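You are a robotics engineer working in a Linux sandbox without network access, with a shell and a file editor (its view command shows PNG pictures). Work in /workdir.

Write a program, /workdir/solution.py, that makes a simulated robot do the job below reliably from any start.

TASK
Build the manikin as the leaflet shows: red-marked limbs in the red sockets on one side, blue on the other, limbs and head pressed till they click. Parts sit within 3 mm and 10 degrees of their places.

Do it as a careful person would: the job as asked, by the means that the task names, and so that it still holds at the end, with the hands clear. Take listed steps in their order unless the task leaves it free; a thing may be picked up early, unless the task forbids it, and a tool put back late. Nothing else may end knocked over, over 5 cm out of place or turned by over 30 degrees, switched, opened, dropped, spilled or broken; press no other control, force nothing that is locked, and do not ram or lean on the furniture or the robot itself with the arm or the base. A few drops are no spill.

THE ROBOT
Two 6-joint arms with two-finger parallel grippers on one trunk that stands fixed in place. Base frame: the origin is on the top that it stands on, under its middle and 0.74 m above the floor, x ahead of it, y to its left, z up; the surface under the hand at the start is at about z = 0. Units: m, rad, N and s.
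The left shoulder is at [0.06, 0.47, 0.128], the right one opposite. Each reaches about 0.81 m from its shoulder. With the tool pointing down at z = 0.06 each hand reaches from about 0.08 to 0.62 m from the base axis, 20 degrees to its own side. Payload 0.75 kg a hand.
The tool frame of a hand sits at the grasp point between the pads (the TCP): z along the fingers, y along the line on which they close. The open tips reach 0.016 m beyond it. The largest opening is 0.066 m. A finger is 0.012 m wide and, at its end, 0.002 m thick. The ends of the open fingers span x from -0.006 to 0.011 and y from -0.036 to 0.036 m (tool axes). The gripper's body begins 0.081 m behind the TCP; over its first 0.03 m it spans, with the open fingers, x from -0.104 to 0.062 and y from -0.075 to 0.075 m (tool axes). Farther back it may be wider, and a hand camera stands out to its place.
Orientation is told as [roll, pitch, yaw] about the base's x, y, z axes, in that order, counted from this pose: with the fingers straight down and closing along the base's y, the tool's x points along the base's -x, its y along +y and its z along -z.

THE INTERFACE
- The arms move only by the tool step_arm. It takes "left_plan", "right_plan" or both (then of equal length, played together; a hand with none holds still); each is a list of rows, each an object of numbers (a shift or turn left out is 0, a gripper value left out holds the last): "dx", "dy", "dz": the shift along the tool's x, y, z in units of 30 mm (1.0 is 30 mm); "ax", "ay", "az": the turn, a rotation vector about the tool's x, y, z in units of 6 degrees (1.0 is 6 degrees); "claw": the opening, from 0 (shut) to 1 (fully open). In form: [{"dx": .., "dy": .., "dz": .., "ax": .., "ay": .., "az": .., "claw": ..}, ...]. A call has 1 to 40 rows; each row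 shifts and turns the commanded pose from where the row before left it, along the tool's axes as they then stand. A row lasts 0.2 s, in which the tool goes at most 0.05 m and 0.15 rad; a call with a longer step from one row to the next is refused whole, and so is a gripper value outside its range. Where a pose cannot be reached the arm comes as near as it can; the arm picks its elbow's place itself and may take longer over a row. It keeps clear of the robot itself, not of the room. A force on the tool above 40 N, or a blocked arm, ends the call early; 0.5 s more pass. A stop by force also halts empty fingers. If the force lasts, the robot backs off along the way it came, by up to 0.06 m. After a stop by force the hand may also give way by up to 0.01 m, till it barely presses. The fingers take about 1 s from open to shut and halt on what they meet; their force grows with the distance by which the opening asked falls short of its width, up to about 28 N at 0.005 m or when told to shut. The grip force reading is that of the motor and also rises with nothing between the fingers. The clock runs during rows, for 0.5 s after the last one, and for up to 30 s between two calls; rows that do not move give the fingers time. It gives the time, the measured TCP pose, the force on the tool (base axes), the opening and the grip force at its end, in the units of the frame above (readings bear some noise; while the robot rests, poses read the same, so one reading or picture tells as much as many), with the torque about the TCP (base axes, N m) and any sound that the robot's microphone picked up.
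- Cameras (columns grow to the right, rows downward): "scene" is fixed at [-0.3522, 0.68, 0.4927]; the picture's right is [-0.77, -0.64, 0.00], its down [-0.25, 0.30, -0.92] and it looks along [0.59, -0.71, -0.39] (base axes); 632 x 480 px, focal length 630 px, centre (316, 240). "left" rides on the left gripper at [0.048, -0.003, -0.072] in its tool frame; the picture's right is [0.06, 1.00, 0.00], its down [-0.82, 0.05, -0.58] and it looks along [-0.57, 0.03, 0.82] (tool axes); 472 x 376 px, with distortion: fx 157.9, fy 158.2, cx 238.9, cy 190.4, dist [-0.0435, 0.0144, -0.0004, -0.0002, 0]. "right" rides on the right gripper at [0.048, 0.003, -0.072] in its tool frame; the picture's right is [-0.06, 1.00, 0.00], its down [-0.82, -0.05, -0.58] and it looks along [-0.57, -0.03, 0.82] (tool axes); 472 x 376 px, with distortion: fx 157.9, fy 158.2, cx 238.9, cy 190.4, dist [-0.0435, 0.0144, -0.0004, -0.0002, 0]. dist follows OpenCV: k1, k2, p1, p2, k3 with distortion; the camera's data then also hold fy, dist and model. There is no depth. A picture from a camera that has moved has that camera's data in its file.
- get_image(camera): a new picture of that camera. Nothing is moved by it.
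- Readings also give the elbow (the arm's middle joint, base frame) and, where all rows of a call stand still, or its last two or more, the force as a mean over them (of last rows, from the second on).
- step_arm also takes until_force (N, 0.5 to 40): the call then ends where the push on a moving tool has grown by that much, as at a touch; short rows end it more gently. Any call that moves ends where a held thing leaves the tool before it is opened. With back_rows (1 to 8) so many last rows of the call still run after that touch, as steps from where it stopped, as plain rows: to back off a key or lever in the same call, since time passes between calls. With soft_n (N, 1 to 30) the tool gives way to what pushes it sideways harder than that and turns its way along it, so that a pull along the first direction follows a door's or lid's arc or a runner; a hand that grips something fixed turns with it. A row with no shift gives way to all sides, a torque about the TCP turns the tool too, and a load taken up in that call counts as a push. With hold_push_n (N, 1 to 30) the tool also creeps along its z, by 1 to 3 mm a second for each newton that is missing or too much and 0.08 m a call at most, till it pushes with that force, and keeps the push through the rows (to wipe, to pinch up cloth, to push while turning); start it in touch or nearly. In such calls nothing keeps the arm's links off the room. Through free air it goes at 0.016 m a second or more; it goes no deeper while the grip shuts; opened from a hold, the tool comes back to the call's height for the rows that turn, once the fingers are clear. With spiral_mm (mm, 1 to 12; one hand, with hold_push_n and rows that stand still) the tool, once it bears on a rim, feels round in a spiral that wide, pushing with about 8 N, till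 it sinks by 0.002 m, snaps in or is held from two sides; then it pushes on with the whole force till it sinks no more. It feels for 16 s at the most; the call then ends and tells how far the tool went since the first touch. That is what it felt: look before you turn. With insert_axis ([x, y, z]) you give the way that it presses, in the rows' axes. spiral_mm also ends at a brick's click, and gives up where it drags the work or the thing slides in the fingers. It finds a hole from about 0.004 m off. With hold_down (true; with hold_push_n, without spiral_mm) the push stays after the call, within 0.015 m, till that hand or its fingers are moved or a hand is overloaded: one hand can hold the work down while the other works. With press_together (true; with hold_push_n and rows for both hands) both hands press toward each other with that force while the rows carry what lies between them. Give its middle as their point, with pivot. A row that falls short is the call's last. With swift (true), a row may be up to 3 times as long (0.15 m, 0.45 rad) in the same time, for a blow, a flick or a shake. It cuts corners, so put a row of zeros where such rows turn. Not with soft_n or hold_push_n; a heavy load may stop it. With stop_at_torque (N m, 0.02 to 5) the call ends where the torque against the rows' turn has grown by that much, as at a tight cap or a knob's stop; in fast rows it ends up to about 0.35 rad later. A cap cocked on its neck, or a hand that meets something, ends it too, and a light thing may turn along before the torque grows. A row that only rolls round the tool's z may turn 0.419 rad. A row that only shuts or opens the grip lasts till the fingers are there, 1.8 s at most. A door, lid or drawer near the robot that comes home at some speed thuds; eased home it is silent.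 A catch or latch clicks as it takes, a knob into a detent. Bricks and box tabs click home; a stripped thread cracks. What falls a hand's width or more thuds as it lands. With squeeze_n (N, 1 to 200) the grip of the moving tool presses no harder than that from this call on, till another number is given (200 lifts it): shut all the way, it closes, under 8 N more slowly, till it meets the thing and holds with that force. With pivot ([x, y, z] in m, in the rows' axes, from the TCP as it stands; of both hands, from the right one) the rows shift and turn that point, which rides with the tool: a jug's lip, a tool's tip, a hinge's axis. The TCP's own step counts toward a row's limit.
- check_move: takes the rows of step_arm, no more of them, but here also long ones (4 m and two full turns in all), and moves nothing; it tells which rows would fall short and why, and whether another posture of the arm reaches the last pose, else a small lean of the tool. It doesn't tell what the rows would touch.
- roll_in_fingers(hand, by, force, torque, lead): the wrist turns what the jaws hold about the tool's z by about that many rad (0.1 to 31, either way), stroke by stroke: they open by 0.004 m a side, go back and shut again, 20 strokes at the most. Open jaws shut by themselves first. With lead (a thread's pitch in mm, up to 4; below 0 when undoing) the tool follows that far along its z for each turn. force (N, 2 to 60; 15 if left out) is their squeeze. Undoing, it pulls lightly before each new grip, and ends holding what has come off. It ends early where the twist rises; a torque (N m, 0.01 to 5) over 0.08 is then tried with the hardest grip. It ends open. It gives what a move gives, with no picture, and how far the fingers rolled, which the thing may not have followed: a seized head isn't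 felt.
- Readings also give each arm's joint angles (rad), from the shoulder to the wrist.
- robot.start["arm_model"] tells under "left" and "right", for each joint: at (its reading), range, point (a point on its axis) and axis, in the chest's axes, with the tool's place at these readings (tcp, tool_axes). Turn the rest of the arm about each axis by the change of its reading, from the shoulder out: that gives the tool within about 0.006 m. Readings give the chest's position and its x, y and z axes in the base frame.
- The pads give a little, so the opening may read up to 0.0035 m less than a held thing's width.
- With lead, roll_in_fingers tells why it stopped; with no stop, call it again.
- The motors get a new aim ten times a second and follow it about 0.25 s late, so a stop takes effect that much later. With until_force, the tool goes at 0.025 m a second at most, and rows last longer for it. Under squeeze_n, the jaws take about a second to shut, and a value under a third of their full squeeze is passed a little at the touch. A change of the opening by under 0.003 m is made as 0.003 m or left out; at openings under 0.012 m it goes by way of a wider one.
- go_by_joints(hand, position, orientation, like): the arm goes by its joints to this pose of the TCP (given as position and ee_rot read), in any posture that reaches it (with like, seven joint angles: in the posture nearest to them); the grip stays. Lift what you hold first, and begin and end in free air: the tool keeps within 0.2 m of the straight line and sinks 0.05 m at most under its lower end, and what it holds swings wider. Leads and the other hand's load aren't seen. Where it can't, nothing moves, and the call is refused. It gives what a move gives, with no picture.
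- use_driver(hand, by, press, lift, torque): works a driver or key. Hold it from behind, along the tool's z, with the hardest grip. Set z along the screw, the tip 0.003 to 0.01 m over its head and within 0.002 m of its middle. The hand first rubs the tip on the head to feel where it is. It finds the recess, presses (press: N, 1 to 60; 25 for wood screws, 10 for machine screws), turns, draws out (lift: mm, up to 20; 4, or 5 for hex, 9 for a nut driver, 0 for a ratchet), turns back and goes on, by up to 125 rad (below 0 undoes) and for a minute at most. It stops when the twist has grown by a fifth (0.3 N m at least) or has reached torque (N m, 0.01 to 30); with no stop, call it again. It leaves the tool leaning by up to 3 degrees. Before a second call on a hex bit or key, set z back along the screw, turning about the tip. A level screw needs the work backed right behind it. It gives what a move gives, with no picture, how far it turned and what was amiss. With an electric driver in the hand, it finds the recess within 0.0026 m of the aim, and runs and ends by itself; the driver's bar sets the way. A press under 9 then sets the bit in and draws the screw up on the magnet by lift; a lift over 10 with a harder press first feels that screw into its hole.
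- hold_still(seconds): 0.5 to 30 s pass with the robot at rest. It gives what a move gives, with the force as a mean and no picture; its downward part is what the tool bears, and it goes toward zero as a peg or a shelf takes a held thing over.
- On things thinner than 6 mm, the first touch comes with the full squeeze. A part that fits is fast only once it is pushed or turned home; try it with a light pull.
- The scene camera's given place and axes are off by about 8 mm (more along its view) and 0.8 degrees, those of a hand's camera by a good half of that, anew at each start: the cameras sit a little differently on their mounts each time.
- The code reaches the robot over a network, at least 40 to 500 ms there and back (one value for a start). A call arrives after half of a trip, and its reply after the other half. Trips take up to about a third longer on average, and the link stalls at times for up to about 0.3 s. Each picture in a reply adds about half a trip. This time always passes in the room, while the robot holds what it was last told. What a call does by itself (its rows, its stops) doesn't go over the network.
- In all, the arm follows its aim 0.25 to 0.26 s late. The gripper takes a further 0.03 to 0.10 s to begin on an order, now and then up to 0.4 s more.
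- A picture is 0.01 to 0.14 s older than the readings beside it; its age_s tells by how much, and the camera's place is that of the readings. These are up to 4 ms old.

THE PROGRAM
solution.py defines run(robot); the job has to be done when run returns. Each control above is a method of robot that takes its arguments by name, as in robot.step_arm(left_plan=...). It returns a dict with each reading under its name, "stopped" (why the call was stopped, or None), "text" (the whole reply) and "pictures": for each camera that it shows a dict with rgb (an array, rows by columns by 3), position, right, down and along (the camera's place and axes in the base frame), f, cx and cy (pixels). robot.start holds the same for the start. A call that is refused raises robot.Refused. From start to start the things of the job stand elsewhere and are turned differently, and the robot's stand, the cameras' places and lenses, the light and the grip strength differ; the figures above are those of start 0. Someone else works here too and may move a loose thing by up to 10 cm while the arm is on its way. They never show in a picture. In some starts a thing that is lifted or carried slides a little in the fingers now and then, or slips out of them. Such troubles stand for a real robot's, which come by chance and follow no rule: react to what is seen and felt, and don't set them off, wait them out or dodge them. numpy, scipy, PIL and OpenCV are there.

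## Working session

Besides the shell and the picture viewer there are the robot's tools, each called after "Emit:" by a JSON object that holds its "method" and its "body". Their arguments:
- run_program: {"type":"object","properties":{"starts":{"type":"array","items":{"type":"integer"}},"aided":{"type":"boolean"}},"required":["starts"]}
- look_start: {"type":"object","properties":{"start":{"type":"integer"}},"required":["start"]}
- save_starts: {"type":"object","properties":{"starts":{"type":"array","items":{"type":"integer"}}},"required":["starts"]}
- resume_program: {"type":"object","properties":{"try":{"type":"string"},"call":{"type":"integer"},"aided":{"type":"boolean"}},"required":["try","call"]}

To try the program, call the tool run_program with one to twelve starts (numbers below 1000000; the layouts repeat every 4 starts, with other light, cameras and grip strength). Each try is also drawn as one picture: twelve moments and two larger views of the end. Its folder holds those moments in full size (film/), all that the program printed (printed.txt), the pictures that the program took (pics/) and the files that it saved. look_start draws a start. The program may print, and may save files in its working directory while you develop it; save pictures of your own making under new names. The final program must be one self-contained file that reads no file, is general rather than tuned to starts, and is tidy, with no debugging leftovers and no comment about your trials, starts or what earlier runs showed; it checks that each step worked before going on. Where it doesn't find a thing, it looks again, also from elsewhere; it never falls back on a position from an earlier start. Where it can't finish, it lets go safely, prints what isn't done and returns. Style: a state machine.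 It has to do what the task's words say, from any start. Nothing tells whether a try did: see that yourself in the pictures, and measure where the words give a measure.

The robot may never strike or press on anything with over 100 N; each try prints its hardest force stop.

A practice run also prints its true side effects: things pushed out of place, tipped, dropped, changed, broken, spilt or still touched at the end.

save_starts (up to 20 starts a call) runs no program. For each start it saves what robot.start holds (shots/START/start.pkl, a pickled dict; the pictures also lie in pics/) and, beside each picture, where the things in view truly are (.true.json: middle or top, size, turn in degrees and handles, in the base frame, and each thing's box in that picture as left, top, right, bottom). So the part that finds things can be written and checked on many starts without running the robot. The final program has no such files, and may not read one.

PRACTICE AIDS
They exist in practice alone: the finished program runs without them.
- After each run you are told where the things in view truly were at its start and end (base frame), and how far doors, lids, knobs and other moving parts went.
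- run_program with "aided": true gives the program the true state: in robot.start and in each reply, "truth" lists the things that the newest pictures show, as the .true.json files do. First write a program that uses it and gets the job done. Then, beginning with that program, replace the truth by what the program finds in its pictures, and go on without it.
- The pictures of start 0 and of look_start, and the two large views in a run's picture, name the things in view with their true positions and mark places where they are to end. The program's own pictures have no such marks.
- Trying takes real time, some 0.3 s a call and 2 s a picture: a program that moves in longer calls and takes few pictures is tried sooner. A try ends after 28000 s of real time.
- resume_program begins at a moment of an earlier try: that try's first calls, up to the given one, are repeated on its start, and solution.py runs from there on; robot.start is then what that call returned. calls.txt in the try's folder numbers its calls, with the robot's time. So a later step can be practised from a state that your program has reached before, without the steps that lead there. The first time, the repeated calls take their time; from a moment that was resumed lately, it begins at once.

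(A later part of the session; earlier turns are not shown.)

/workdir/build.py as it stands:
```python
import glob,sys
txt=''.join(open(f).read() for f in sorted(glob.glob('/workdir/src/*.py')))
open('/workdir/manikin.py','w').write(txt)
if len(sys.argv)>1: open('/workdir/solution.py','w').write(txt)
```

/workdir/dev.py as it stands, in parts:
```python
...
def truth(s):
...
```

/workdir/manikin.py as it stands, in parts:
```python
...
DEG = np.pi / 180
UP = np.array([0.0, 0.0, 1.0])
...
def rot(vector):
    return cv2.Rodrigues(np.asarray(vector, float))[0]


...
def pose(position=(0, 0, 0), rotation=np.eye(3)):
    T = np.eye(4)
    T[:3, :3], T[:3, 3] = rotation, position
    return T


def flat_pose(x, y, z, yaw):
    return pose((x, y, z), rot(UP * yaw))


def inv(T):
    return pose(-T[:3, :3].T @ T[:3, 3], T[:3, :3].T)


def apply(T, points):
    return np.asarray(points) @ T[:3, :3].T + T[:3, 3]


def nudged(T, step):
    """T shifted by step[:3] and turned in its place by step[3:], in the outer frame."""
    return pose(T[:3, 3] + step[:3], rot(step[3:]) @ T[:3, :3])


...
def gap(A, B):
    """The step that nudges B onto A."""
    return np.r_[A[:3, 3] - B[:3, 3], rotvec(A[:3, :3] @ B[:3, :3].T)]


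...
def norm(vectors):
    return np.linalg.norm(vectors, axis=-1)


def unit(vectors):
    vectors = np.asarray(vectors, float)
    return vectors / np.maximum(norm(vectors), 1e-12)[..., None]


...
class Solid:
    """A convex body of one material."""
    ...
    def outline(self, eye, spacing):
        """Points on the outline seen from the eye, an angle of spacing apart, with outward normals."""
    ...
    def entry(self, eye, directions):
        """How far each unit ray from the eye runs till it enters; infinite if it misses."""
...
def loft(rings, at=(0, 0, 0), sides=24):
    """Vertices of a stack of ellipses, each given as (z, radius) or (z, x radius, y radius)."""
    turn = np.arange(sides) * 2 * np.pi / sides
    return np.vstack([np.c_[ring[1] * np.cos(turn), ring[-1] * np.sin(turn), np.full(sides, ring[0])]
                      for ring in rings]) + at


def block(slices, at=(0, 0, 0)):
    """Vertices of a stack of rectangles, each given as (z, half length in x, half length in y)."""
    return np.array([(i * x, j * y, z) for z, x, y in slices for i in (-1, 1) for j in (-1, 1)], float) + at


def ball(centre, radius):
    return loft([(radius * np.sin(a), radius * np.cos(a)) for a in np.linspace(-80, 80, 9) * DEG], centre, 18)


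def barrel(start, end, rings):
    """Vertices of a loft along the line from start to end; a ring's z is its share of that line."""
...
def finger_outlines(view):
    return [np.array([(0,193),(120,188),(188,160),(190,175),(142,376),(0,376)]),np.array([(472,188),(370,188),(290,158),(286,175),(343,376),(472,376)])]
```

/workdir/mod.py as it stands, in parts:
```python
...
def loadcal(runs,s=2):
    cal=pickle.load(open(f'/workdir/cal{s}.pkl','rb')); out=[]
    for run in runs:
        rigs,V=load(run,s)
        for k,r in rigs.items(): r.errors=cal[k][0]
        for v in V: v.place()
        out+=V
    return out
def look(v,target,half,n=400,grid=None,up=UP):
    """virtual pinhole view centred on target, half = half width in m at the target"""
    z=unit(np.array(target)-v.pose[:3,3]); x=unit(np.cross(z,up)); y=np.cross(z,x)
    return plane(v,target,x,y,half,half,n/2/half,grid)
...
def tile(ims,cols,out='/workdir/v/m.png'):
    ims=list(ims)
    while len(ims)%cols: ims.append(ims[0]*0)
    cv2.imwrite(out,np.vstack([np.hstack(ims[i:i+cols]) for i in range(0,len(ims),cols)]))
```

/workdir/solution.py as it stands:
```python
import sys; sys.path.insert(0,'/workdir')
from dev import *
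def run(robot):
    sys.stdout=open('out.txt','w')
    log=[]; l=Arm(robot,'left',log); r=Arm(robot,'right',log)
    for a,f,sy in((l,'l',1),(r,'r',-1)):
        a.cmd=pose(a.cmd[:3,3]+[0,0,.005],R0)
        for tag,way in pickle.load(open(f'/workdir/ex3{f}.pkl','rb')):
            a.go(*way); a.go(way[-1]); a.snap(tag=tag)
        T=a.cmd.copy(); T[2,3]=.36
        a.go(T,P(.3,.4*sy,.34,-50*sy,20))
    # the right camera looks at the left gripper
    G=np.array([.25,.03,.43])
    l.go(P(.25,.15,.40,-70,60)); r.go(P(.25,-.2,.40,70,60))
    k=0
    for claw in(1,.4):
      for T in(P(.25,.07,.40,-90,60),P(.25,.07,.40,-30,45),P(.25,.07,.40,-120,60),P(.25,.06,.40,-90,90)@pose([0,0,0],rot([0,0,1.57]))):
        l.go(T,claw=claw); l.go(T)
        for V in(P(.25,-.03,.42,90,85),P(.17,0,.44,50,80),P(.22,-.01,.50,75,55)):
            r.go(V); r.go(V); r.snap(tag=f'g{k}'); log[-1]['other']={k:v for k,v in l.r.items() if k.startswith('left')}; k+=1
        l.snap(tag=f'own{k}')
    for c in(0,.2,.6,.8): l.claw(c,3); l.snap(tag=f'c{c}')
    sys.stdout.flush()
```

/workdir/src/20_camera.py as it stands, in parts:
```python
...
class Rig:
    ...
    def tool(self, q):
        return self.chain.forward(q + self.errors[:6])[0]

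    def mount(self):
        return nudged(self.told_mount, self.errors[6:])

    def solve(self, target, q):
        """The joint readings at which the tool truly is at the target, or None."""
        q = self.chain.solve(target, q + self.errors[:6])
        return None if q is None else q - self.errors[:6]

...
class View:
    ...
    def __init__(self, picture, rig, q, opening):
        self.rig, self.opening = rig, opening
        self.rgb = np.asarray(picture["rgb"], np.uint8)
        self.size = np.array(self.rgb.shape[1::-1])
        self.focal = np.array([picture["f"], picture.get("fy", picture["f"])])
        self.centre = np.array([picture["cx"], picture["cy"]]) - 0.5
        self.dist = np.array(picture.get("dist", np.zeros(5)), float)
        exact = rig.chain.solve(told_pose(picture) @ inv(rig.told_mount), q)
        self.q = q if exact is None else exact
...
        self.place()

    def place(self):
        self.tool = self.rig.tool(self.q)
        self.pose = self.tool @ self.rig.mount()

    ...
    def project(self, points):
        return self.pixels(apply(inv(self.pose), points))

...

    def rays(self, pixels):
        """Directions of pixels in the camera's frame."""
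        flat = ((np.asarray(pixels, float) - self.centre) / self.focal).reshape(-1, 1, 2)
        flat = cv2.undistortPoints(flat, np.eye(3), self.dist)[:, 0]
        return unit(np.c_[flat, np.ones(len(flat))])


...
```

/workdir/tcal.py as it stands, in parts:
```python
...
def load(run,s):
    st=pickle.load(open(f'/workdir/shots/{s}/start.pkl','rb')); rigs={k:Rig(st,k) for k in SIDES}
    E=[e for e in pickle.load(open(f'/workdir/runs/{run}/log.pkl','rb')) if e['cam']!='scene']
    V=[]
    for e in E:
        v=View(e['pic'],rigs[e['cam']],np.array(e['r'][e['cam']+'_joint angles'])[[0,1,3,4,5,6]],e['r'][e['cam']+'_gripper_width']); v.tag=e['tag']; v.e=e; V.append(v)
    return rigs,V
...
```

View /workdir/v/m.png

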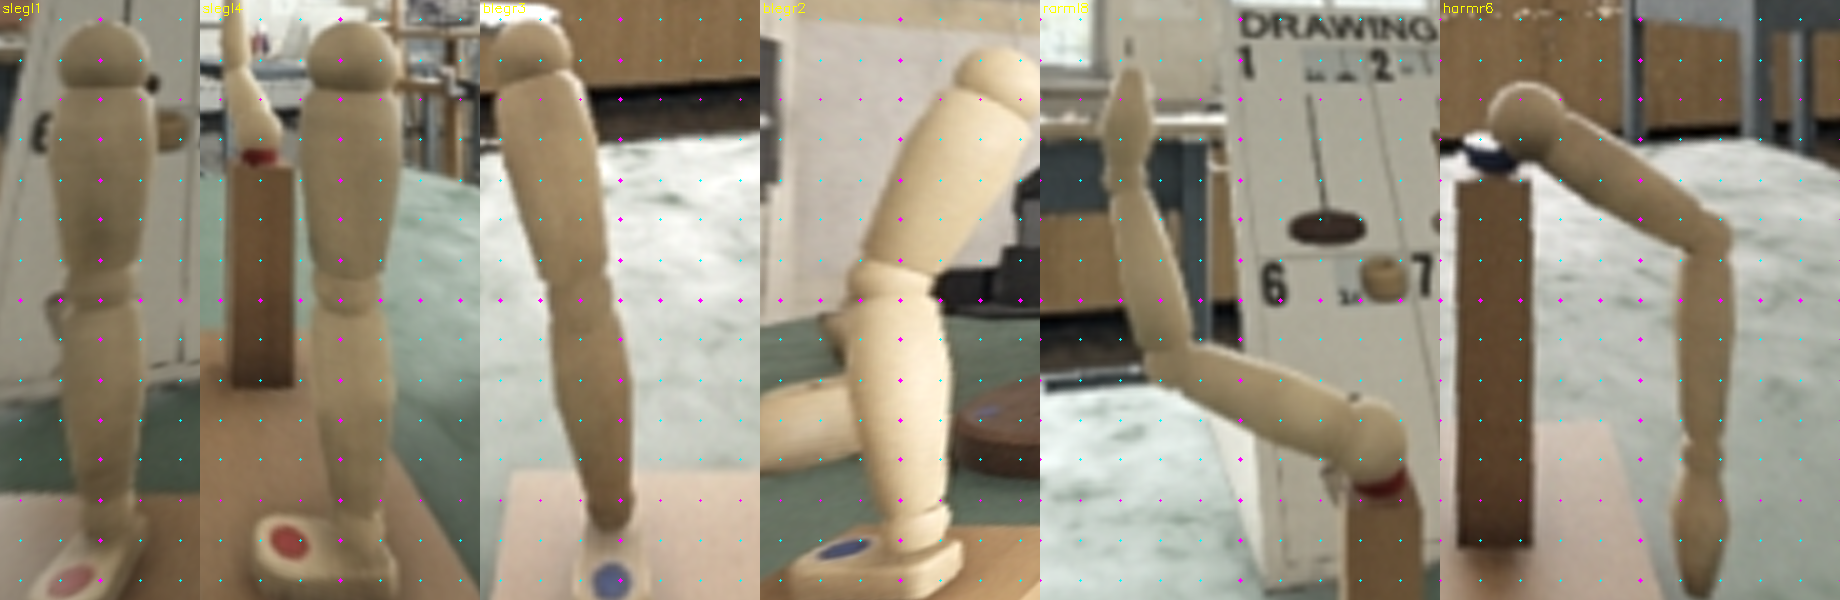

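```bash
cd /workdir; cat > shp.py <<'EOF'
# dev: parametric shapes (mm) for fitting
from manikin import *
def foot(p):
    w,back,front,h,tr=p['foot']
    a=np.linspace(0,np.pi,7)
    o=[(w*np.cos(t),-front+tr-tr*np.sin(t)) for t in a]+[(-w,back-2),(w,back-2),(-w+2,back),(w-2,back)]
    return np.array([(x,y,z) for x,y in o for z in(0,h)])
def rings(r,ts): return list(zip(ts,r))
def leg(p,key,col):
    a,k,h=np.reshape(p[key],(3,3)); rb=p['legballs']
    return [(foot(p),'wood'),(ball(a,rb[0]),'wood'),(ball(k,rb[1]),'wood'),(ball(h,rb[2]),'wood'),
      (barrel(a,k,rings(p['shin'],(.06,.35,.68,.93))),'wood'),(barrel(k,h,rings(p['thigh'],(.07,.35,.68,.88))),'wood'),
      (loft([(0,p['fdot'][1]),(.2,p['fdot'][1])],(0,p['fdot'][0],p['foot'][3]),12),col)]
def arm(p,key,col):
    s,e,w,t=np.reshape(p[key],(4,3)); rb=p['armballs']; hd=p['hand']
    return [(loft([(0,p['cuff'][0]),(p['cuff'][1],p['cuff'][0])],sides=18),col),(ball(s,rb[0]),'wood'),(ball(e,rb[1]),'wood'),(ball(w,rb[2]),'wood'),
      (barrel(s,e,rings(p['upper'],(.15,.38,.65,.93))),'wood'),(barrel(e,w,rings(p['fore'],(.07,.3,.62,.94))),'wood'),
      (barrel(w,t,[(.1,hd[0],hd[1]),(.45,hd[2],hd[3]),(1,hd[4],hd[5])]),'wood')]
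def patch(x,y,z,hx,hy): return block([(z-.1,hx,hy),(z+.1,hx,hy)],(x,y,0))
def disc(x,y,z,r): return loft([(z-.1,r),(z+.1,r)],(x,y,0),18)
def shapes(p):
    S={}
    S['straight leg']=leg(p,'sleg','red');S['bent leg']=leg(p,'bleg','blue');S['raised arm']=arm(p,'rarm','red');S['hanging arm']=arm(p,'harm','blue')
    b=p['base'];r=p['rod'];s=p['sock'];d=p['dots'];c=p['collar']
    S['stand']=[(loft([(0,b[0]),(b[1],b[0]),(b[2],b[3])],sides=48),'base'),(block([(b[2],r[0],r[0]),(r[1],r[0],r[0]),(297,r[2],r[2])]),'metal'),(loft([(c[0],c[2]),(c[1],c[2])],sides=18),'metal'),
      (patch(s[0],s[1],b[2],s[4],s[5]),'hole'),(patch(s[2],s[3],b[2],s[4],s[5]),'hole'),(disc(d[0],d[1],b[2],d[4]),'red'),(disc(d[2],d[3],b[2],d[4]),'blue')]
    q=p['pelvis'];S['pelvis']=[(loft([(z,q[2*i],q[2*i+1]) for i,z in enumerate((0,7,19,32))]),'wood'),(patch(0,0,32,p['sq'][0],p['sq'][0]),'hole')]
    q=p['waist'];S['waist ball']=[(loft(list(zip((0,4.5,9,13.5,18),(q[0],q[1],q[2],q[1],q[0])))),'wood'),(disc(0,0,18,p['rd'][0]),'hole')]
    q=p['neck'];S['neck']=[(loft(list(zip((0,3,12,15),q))),'wood'),(disc(0,0,15,p['rd'][0]),'hole')]
    q=p['head'];S['head']=[(loft(list(zip((0,5,13,22,30,36,40),q))),'wood')]
    q=p['chest'];z=p['chestz'][0];dm=p['dome'];k=p['csock']
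    S['chest']=[(loft([(zz,q[2*i],q[2*i+1]) for i,zz in enumerate((0,z*.35,z*.7,z))]),'wood'),(loft([(zz,dm[2*i],dm[2*i+1]) for i,zz in enumerate((z,z+7,54,58))]),'wood'),
       (patch(0,0,58,p['sq'][0],p['sq'][0]),'hole'),(patch(-k[0],0,z+.3,k[1],k[2]),'hole'),(patch(k[0],0,z+.3,k[1],k[2]),'hole'),(disc(-k[0],0,z,k[3]),'red'),(disc(k[0],0,z,k[3]),'blue')]
    h=p['holder']
    for n,sg in(('limb holderL',-1),('limb holderR',1)): S[n]=[(block([(0,75,35),(h[0],75,35)]),'holder'),(block([(h[0],h[1],h[2]),(105,h[1],h[2])],(sg*h[3],0,0)),'holder')]
    return {n:[(v/1000,m) for v,m in s] for n,s in S.items()}
P0=dict(foot=[8,12,22,8,6],fdot=[-12,4.5],legballs=[6.5,9,11],shin=[6,8.5,10.5,9],thigh=[9,11,12.5,11.5],sleg=[0,4,13,0,3,71,0,1,130],bleg=[0,4,13,-7,-1,71,-16,12,130],
 armballs=[9.5,6.5,5],cuff=[6.5,4],upper=[7,8,7.5,6.5],fore=[6,7,6.5,4.5],hand=[4,5,6,7.5,3,4],rarm=[-3,0,10,-48,0,30,-60,0,76,-58,0,104],harm=[8,0,11,52,0,-16,52,-10,-65,52,-15,-92],
 base=[70,17,20,67],rod=[3,295,1.5],sock=[-20,-5,33,-13,5.3,9.3],dots=[-20,-39,33,-47,5],collar=[160,166,5.5],pelvis=[28,17,32,20,30,19,24,15],sq=[3.4],rd=[4.5],waist=[12.5,15.5,17],neck=[8.5,10,10,8.5],
 head=[8,11.5,14.5,16,14.5,11,5],chest=[22,14,31,18,38,20.5,43,21.5],chestz=[42],dome=[21,20,20,19,15,14,8,8],csock=[33,3.5,4,9],holder=[20,9,9,40])
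EOF
cat > src/25_fit.py <<'EOF'


# ---------------------------------------------------------------- fitting shapes to pictures

# Colour of each material as log(red / green) and log(green / blue), then the spread of each.
COLOURS = {"wood": (0.14, 0.30, 0.11, 0.15), "holder": (0.33, 0.38, 0.15, 0.2), "base": (0.33, 0.2, 0.17, 0.15),
           "metal": (0.0, 0.04, 0.1, 0.1)}


class Thing:
    """Solids that move as one, and where they are believed to be."""

    def __init__(self, name, solids, where=None):
        self.name, self.solids, self.pose = name, solids, where


def likeness(view, material):
    """For each pixel, from 0 to 1, how much it looks like the material."""
    if material not in view.maps:
        logs = np.log(cv2.GaussianBlur(view.rgb.astype(np.float32), (0, 0), 0.6) + 10)
        a, b = logs[..., 0] - logs[..., 1] - view.cast[0], logs[..., 1] - logs[..., 2] - view.cast[1]
        if material in COLOURS:
            a0, b0, sa, sb = COLOURS[material]
            like = np.exp(-0.25 * (((a - a0) / sa) ** 2 + ((b - b0) / sb) ** 2) ** 2)
        else:
            like = {"red": 2.5 * (a - b - 0.1), "blue": -2.0 * (a + b) + 0.4, "hole": 0.9 * (4.9 - logs[..., 0])}[material]
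        view.maps[material] = np.clip(like, 0, 1).astype(np.float32)
    return view.maps[material]


def sample(image, pixels):
    pixels = np.asarray(pixels, np.float32)
    return cv2.remap(image, pixels[..., 0], pixels[..., 1], cv2.INTER_LINEAR, borderMode=cv2.BORDER_REPLICATE)


def visible_outline(view, thing, scene, spacing=2.5):
    """The outline that should show in the view: points and normals in the thing's frame, and solid numbers."""
    pixel = 1 / view.focal[0]
    eye = apply(inv(thing.pose), view.pose[:3, 3])
    pieces = [solid.outline(eye, spacing * pixel) for solid in thing.solids]
    points, normals = (np.vstack(column) for column in zip(*pieces))
    index = np.concatenate([np.full(len(piece[0]), i) for i, piece in enumerate(pieces)])
    keep = view.contains(apply(thing.pose, points))
    points, normals, index = points[keep], normals[keep], index[keep]
    materials = np.array([solid.material for solid in thing.solids])[index]
    depth, rays = norm(points - eye), unit(points - eye)
    keep = np.ones(len(points), bool)
    for other in scene + view.robot:
        T = inv(other.pose) @ thing.pose
        origin = apply(T, eye)
        beside, within = (unit(rays + k * pixel * normals) @ T[:3, :3].T for k in (1.5, -1.5))
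        for i, solid in enumerate(other.solids):
            live = keep & ~((index == i) & (other is thing))
            run = solid.entry(origin, beside[live])
            hidden = np.where(materials[live] == solid.material, np.isfinite(run), run < depth[live] - 0.004)
            keep[live] = ~hidden & (solid.entry(origin, within[live]) > depth[live] - 0.004)
    return points[keep], normals[keep], index[keep]


def find_edges(view, points, normals, materials, reach):
    """Edges along the normal of each outline point: its pixel and normal, their offsets and merits."""
    pixels = view.project(points)
    local = view.project(points + 1e-4 * np.cross(normals, unit(points - view.pose[:3, 3]))) - pixels
    along = unit(local)
    across = along[:, ::-1] * (1, -1)
    across *= np.sign(((view.project(points + 1e-4 * normals) - pixels) * across).sum(1))[:, None]
    steps = np.arange(-reach - 2, reach + 2.1, 0.5)
    line = pixels[:, None] + steps[:, None] * across[:, None]
    colour = sum(sample(view.colour, line + k * along[:, None]) for k in (-1, 0, 1)) / 3
    slope = norm(colour[:, 2:] - colour[:, :-2]) / (colour[:, 1:-1, 0] + 25)
    like = np.empty(line.shape[:2], np.float32)
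    for material in set(materials):
        like[materials == material] = sample(likeness(view, material), line[materials == material])
    before, here, after = slope[:, 2:-4], slope[:, 3:-3], slope[:, 4:-2]
    inside, outside = np.maximum(like[:, :-8], like[:, 2:-6]), like[:, 8:]
    merit = ((here >= before) & (here > after)) * here / (here + 0.08) * np.clip(inside - 0.7 * outside, 0, 1)
    offsets = steps[4:-4] + 0.25 * np.clip((after - before) / np.maximum(2 * here - before - after, 1e-6), -1, 1)
    return pixels, across, offsets, merit


def pick_edges(offsets, merit, moved, width):
    """The likeliest edge of each line once the outline has moved: its distance and weight."""
    distance = offsets - moved[:, None]
    vote = merit * np.exp(-0.5 * (distance / width) ** 2)
    rows, best = np.arange(len(vote)), vote.argmax(1)
    return distance[rows, best], vote[rows, best]
EOF
python3 - <<'EOF'
import re
s=open('/workdir/src/20_camera.py').read()
s=s.replace("""        self.q = q if exact is None else exact
        self.place()
""","""        self.q = q if exact is None else exact
        red, green, blue = np.moveaxis(self.rgb.astype(np.float32), -1, 0)
        self.colour = np.dstack([(red + green + blue) / 3, 1.5 * (red - green), green - blue])
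        self.cast, self.maps, self.robot = np.zeros(2), {}, []
        self.place()
""")
s=s.replace("""    def rays(self""","""    def contains(self, points, margin=5):
        local = apply(inv(self.pose), points)
        pixels = self.pixels(local)
        return (local[..., 2] > 0.01) & (pixels > margin).all(-1) & (pixels < self.size - 1 - margin).all(-1)

    def rays(self""")
open('/workdir/src/20_camera.py','w').write(s)
EOF
python3 build.py; cat > fitshape.py <<'EOF'
from mod import *
import shp,os,copy,scipy.sparse as sp
V=[v for v in loadcal(['007_start2','004_start2']) if not v.tag.startswith(('g','own','c0'))]
tr=dev.truth(2)
def fp(n,z=0): return flat_pose(*tr[n]['centre'][:2],z,tr[n]['yaw']*DEG)
poses={n:fp(n) for n in('stand','pelvis','waist ball','neck','head','chest','limb holderL','limb holderR')}
HL,HR=poses['limb holderL'],poses['limb holderR']
poses['straight leg']=HL@pose((.045,-.001,.02));poses['bent leg']=HR@pose((-.046,-.001,.02),rot([0,-3*DEG,0]));poses['raised arm']=HL@pose((-.04,0,.105));poses['hanging arm']=HR@pose((.038,0,.107))
P=copy.deepcopy(shp.P0); pose0=copy.deepcopy(poses)
if os.path.exists('shape.pkl') and 'fresh' not in sys.argv:
    P1,poses,corr=pickle.load(open('shape.pkl','rb')); P.update({k:v for k,v in P1.items() if k in P and len(v)==len(P[k])})
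    for v in V: v.pose=corr.get(v.tag,v.pose)
keys=[(k,i) for k in P for i in range(len(P[k]))]; names=list(poses)
fm=np.zeros((376,472),np.uint8)
for c in finger_outlines(None): cv2.fillPoly(fm,[c],1)
fm=cv2.dilate(fm,np.ones((17,17),np.uint8))
def things(): return {n:Thing(n,[Solid(v,m) for v,m in s],poses[n]) for n,s in shp.shapes(P).items()}
def step(width,free):
    TH=things(); base=shp.shapes(P); dV={}
    for j,(k,i) in enumerate(keys):
        Q=copy.deepcopy(P);Q[k][i]+=.01; S2=shp.shapes(Q)
        for n in names:
            for si,((a,_),(b,_)) in enumerate(zip(base[n],S2[n])):
                if np.abs(a-b).max()>1e-9: dV.setdefault((n,si),[]).append((j,(b-a)/.01))
    nk=len(keys); N=nk+6*len(names)+6*len(V); Js=[];R=[];W=[];who=[]
    for vi,v in enumerate(V):
        for ni,n in enumerate(names):
            t=TH[n]; c=apply(t.pose,t.solids[-1].middle)
            if norm(c-v.pose[:3,3])>.33 or not v.contains(c,-60): continue
            p,nr,idx=visible_outline(v,t,list(TH.values()))
            if len(p)<8: continue
            X=apply(t.pose,p); px=v.project(X).astype(int); ok=fm[px[:,1],px[:,0]]==0; p,nr,idx,X=p[ok],nr[ok],idx[ok],X[ok]
            if len(p)<8: continue
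            mats=np.array([s.material for s in t.solids])[idx]
            px,ac,off,mer=find_edges(v,X,nr@t.pose[:3,:3].T,mats,int(3*width+1)); d,w=pick_edges(off,mer,np.zeros(len(p)),width)
            G=np.stack([((v.project(X+1e-6*e)-px)*ac).sum(1)*1e6 for e in np.eye(3)],1); Gl=G@t.pose[:3,:3]
            Jm=np.zeros((len(p),N))
            for si in set(idx):
                m=idx==si; s=t.solids[si]; a,b=s.vertices[s.edges[:,0]],s.vertices[s.edges[:,1]]
                u=np.clip((((p[m][:,None]-a)*(b-a)).sum(2))/((b-a)**2).sum(1),0,1); e=norm(a+u[...,None]*(b-a)-p[m][:,None]).argmin(1); u=u[np.arange(m.sum()),e][:,None]
                for j,dv in dV.get((n,si),[]): Jm[m,j]=((dv[s.edges[e,0]]*(1-u)+dv[s.edges[e,1]]*u)*Gl[m]).sum(1)
            o=nk+6*ni; Jm[:,o:o+3]=G;Jm[:,o+3:o+6]=np.cross(X-t.pose[:3,3],G)
            o=nk+6*len(names)+6*vi; Jm[:,o:o+3]=-G;Jm[:,o+3:o+6]=-np.cross(X-v.pose[:3,3],G)
            Js.append(sp.csr_matrix(Jm));R.append(d);W.append(w);who+=[n]*len(d)
    Jm=sp.vstack(Js);R=np.concatenate(R);W=np.concatenate(W);who=np.array(who)
    sig=np.r_[[4 if free else .01]*nk,np.concatenate([[.002,.002,.002 if 'arm' in n or 'leg' in n else .0003]+[(1 if 'arm' in n or 'leg' in n else .05)*DEG]*2+[2*DEG] for n in names]),np.tile([.0006]*3+[.1*DEG]*3,len(V))]
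    cur=np.r_[[(P[k][i]-shp.P0[k][i])*free for k,i in keys],np.concatenate([gap(poses[n],pose0[n]) for n in names]),np.concatenate([gap(v.pose,v.tool@v.rig.mount()) for v in V])]
    H=(Jm.T@sp.diags(W/.7**2)@Jm).toarray()+np.diag(sig**-2.); x=np.linalg.solve(H,Jm.T@(W*R)/.7**2-cur/sig**2)
    for j,(k,i) in enumerate(keys): P[k][i]+=x[j]
    for ni,n in enumerate(names): poses[n]=nudged(poses[n],x[nk+6*ni:nk+6*ni+6])
    for vi,v in enumerate(V): v.pose=nudged(v.pose,x[nk+6*len(names)+6*vi:][:6])
    return {n[:8]+n[-1]:(round(float(W[who==n].mean()),2),round(float(np.sqrt((W*R*R)[who==n].sum()/W[who==n].sum())),2)) for n in names}
def overlay(v,n,TH,half,size=300):
    t=TH[n]; allv=np.vstack([s.vertices for s in t.solids]); c=apply(t.pose,(allv.min(0)+allv.max(0))/2) if n!='stand' else apply(t.pose,(0,0,half[1]))
    half=half[0] if n=='stand' else half
    im=look(v,c,half,size); p,_,_=visible_outline(v,t,list(TH.values()),1.5); X=apply(t.pose,p)-v.pose[:3,3]
    z=unit(c-v.pose[:3,3]);x=unit(np.cross(z,UP));y=np.cross(z,x);k=norm(c-v.pose[:3,3])/(X@z)*size/2/half
    for a,b in zip(X@x*k+size/2,X@y*k+size/2):
        if 0<=a<size and 0<=b<size: im[int(b),int(a)]=(255,0,255); im[int(b),max(0,int(a)-1)]=(255,0,255)
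    return im
if __name__=='__main__':
    for a in sys.argv[1].split(','):
        o=step(abs(float(a)),float(a)>0)
    print(o)
    pickle.dump((P,poses,{v.tag:v.pose for v in V}),open('shape.pkl','wb'))
    for k in P: print(k,np.round(P[k],1).tolist(),end='; ')
    for n in names: print('\n',n,gap(poses[n],pose0[n])*([1000]*3+[1/DEG]*3),end='')
    TH=things();D={v.tag:v for v in V}
    L=[('rarml8','raised arm',.065),('rarml6','raised arm',.065),('harmr3','hanging arm',.065),('harmr6','hanging arm',.065),('slegl4','straight leg',.08),('blegr2','bent leg',.08),
       ('chestl2','chest',.05),('chestl5','chest',.05),('pelvisr0','pelvis',.04),('waistl3','waist ball',.025),('headr2','head',.028),('baser0','stand',(.08,.02))]
    tile([overlay(D[t],n,TH,h) for t,n,h in L],6)
EOF
export OMP_NUM_THREADS=1 OPENBLAS_NUM_THREADS=1; time python3 fitshape.py -3,-2,2.5,2,2,1.5,1.5,1,1,.8,.8 fresh
```

```text
{'standd': (0.36, 0.32), 'pelviss': (0.64, 0.31), 'waist bal': (0.7, 0.27), 'neckk': (0.64, 0.28), 'headd': (0.64, 0.24), 'chestt': (0.44, 0.42), 'limb holL': (0.37, 0.27), 'limb holR': (0.36, 0.27), 'straightg': (0.36, 0.45), 'bent legg': (0.38, 0.43), 'raised am': (0.4, 0.47), 'hanging m': (0.42, 0.42)}
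foot [8.2, 12.7, 20.4, 8.0, 5.5]; fdot [-11.7, 4.4]; legballs [6.0, 8.4, 10.6]; shin [5.3, 7.8, 10.2, 8.8]; thigh [8.4, 10.6, 12.7, 10.8]; sleg [0.3, 5.9, 6.2, -0.1, 2.3, 68.3, 0.6, 2.6, 127.8]; bleg [0.2, 6.8, 8.5, -3.6, -6.5, 72.8, -14.8, 13.1, 127.9]; armballs [9.7, 6.5, 4.9]; cuff [6.8, 5.7]; upper [7.2, 8.3, 7.4, 5.9]; fore [6.1, 7.3, 6.4, 4.6]; hand [4.0, 4.0, 7.0, 6.9, 3.1, 3.4]; rarm [-1.5, -0.1, 9.9, -50.0, 0.3, 29.3, -61.2, 0.4, 75.8, -59.2, 0.4, 102.5]; harm [8.2, -1.3, 9.8, 52.8, 0.9, -17.1, 48.8, -10.5, -63.5, 45.9, -17.7, -89.0]; base [69.8, 14.9, 17.8, 66.7]; rod [2.5, 294.3, -0.0]; sock [-19.1, -4.6, 34.2, -12.4, 4.7, 8.7]; dots [-18.9, -37.7, 33.7, -45.8, 5.0]; collar [160.0, 164.2, 3.3]; pelvis [27.9, 17.9, 32.8, 20.4, 30.8, 19.2, 23.9, 14.9]; sq [2.3]; rd [3.2]; waist [12.5, 16.5, 17.3]; neck [7.4, 9.8, 10.2, 8.9]; head [10.2, 13.4, 15.8, 16.5, 14.8, 10.5, 1.7]; chest [24.5, 11.4, 33.5, 17.0, 40.2, 20.2, 43.3, 21.7]; chestz [42.5]; dome [21.8, 22.5, 20.7, 19.9, 19.1, 17.4, 3.3, 8.4]; csock [33.1, 2.7, 3.7, 9.9]; holder [18.8, 8.6, 12.0, 39.9]; 
 stand [-0.768   1.6942  1.1882  0.0487  0.2365  0.4673]
 pelvis [-0.5843  1.348  -1.3048  0.0089  0.0074 -0.3698]
 waist ball [-0.2973  1.2115  0.0017 -0.0095  0.0131  0.3718]
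 neck [-0.0372  1.8679 -0.4809  0.0017  0.0035 -0.287 ]
 head [-0.6174  1.3501  0.8284  0.001   0.0012 -0.2013]
 chest [-0.4101 -0.1036  0.5831  0.0138  0.0131 -0.0183]
 limb holderL [-1.47    1.0078  1.1248  0.0096  0.0253  0.2569]
 limb holderR [-0.8132  2.0395  0.7057 -0.0287  0.0312 -0.0969]
 straight leg [0.4275 0.5192 0.3118 0.0457 0.404  0.607 ]
 bent leg [ 0.862   0.6785  0.5042 -0.4447 -0.3745 -0.0027]
 raised arm [-0.8258  1.7163 -0.0612 -0.5414  0.3098  0.6074]
 hanging arm [-0.6677 -0.3061 -2.4903  0.9327  0.2122 -1.4332]
real	0m38.661s
user	0m37.488s
sys	0m0.956s
```

View /workdir/v/m.png

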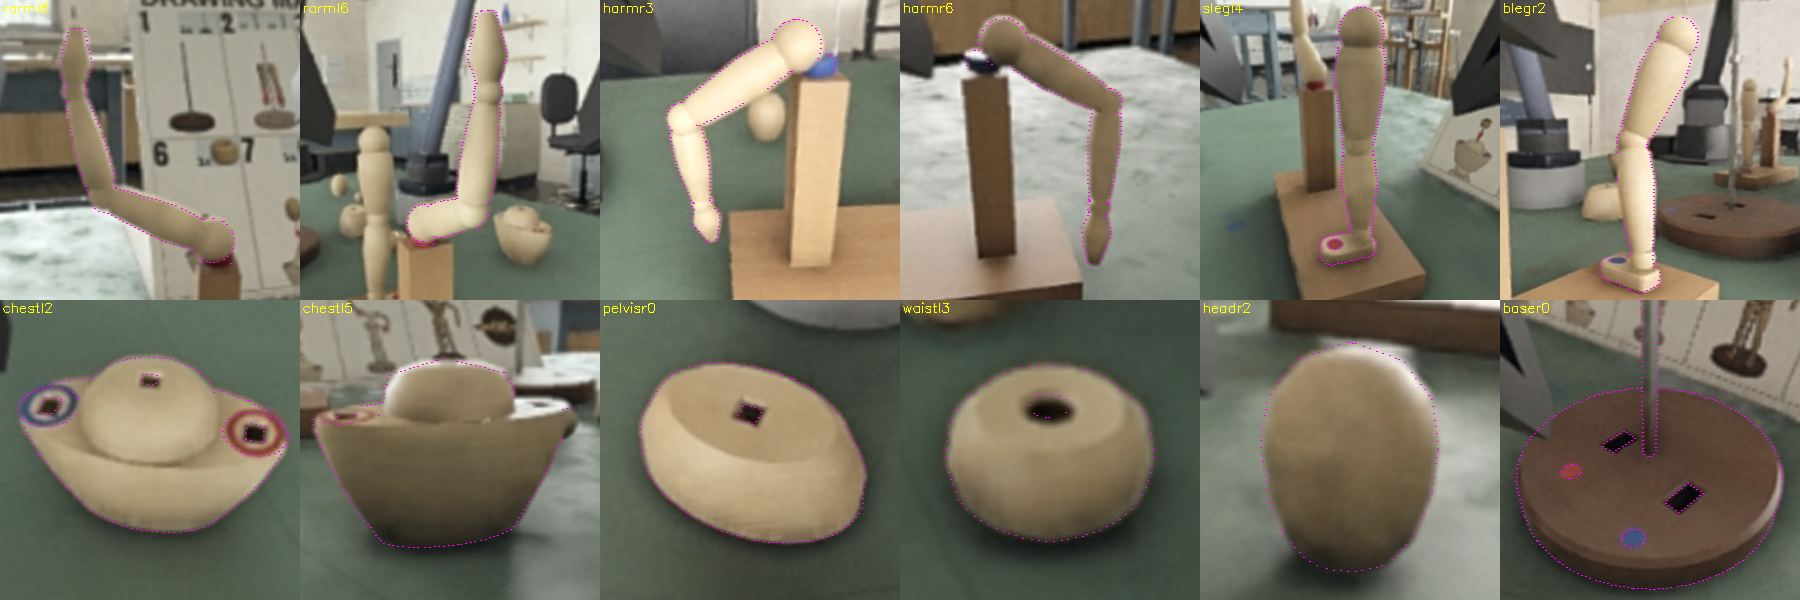

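```bash
cd /workdir && ls -la && wc -l src/*.py *.py && cat build.py
```

```text
total 212
drwxr-xr-x  9 agent agent  4096 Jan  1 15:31 .
drwxr-xr-x 22 root  root   4096 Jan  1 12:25 ..
drwxr-xr-x  2 agent agent  4096 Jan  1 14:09 __pycache__
-rw-r--r--  1 agent agent  5411 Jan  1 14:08 ba.py
-rw-r--r--  1 agent agent   199 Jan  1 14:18 build.py
-rw-r--r--  1 agent agent   713 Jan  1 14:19 cal2.pkl
-rw-r--r--  1 agent agent   713 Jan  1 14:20 cal6.pkl
-rw-r--r--  1 agent agent  5498 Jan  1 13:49 dev.py
-rw-r--r--  1 agent agent   936 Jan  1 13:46 ex1.py
-rw-r--r--  1 agent agent 12928 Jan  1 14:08 ex2.pkl
-rw-r--r--  1 agent agent   811 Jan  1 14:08 ex2.py
-rw-r--r--  1 agent agent  2498 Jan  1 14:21 ex3.py
-rw-r--r--  1 agent agent 11884 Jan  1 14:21 ex3l.pkl
-rw-r--r--  1 agent agent 12054 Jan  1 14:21 ex3r.pkl
-rw-r--r--  1 agent agent  2365 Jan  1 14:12 fitm.py
-rw-r--r--  1 agent agent  5368 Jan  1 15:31 fitshape.py
-rw-r--r--  1 agent agent  2196 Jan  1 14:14 fr.py
-rw-r--r--  1 agent agent   853 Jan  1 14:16 fr2.py
-rw-r--r--  1 agent agent  2422 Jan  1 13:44 kin.py
-rw-r--r--  1 agent agent 22513 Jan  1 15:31 manikin.py
-rw-r--r--  1 agent agent  1389 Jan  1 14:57 mod.py
drwxr-xr-x  2 agent agent  4096 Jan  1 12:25 pics
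drwxr-xr-x  9 agent agent  4096 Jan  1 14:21 runs
-rw-r--r--  1 agent agent 26170 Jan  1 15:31 shape.pkl
drwxr-xr-x 22 agent agent  4096 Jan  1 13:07 shots
-rw-r--r--  1 agent agent  3736 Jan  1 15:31 shp.py
-rw-r--r--  1 agent agent  1125 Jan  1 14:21 solution.py
drwxr-xr-x  2 agent agent  4096 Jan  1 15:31 src
drwxr-xr-x  3 agent agent  4096 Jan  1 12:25 start0
-rw-r--r--  1 agent agent  1651 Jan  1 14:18 tcal.py
drwxr-xr-x  2 agent agent  4096 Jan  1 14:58 v
  126 src/10_geometry.py
   83 src/15_shapes.py
  212 src/20_camera.py
   86 src/25_fit.py
    2 src/29_tmp.py
   81 ba.py
    4 build.py
  106 dev.py
    5 ex1.py
   13 ex2.py
   35 ex3.py
   36 fitm.py
   71 fitshape.py
   30 fr.py
   13 fr2.py
   54 kin.py
  509 manikin.py
   29 mod.py
   40 shp.py
   23 solution.py
   25 tcal.py
 1583 total
import glob,sys
txt=''.join(open(f).read() for f in sorted(glob.glob('/workdir/src/*.py')))
open('/workdir/manikin.py','w').write(txt)
if len(sys.argv)>1: open('/workdir/solution.py','w').write(txt)
```

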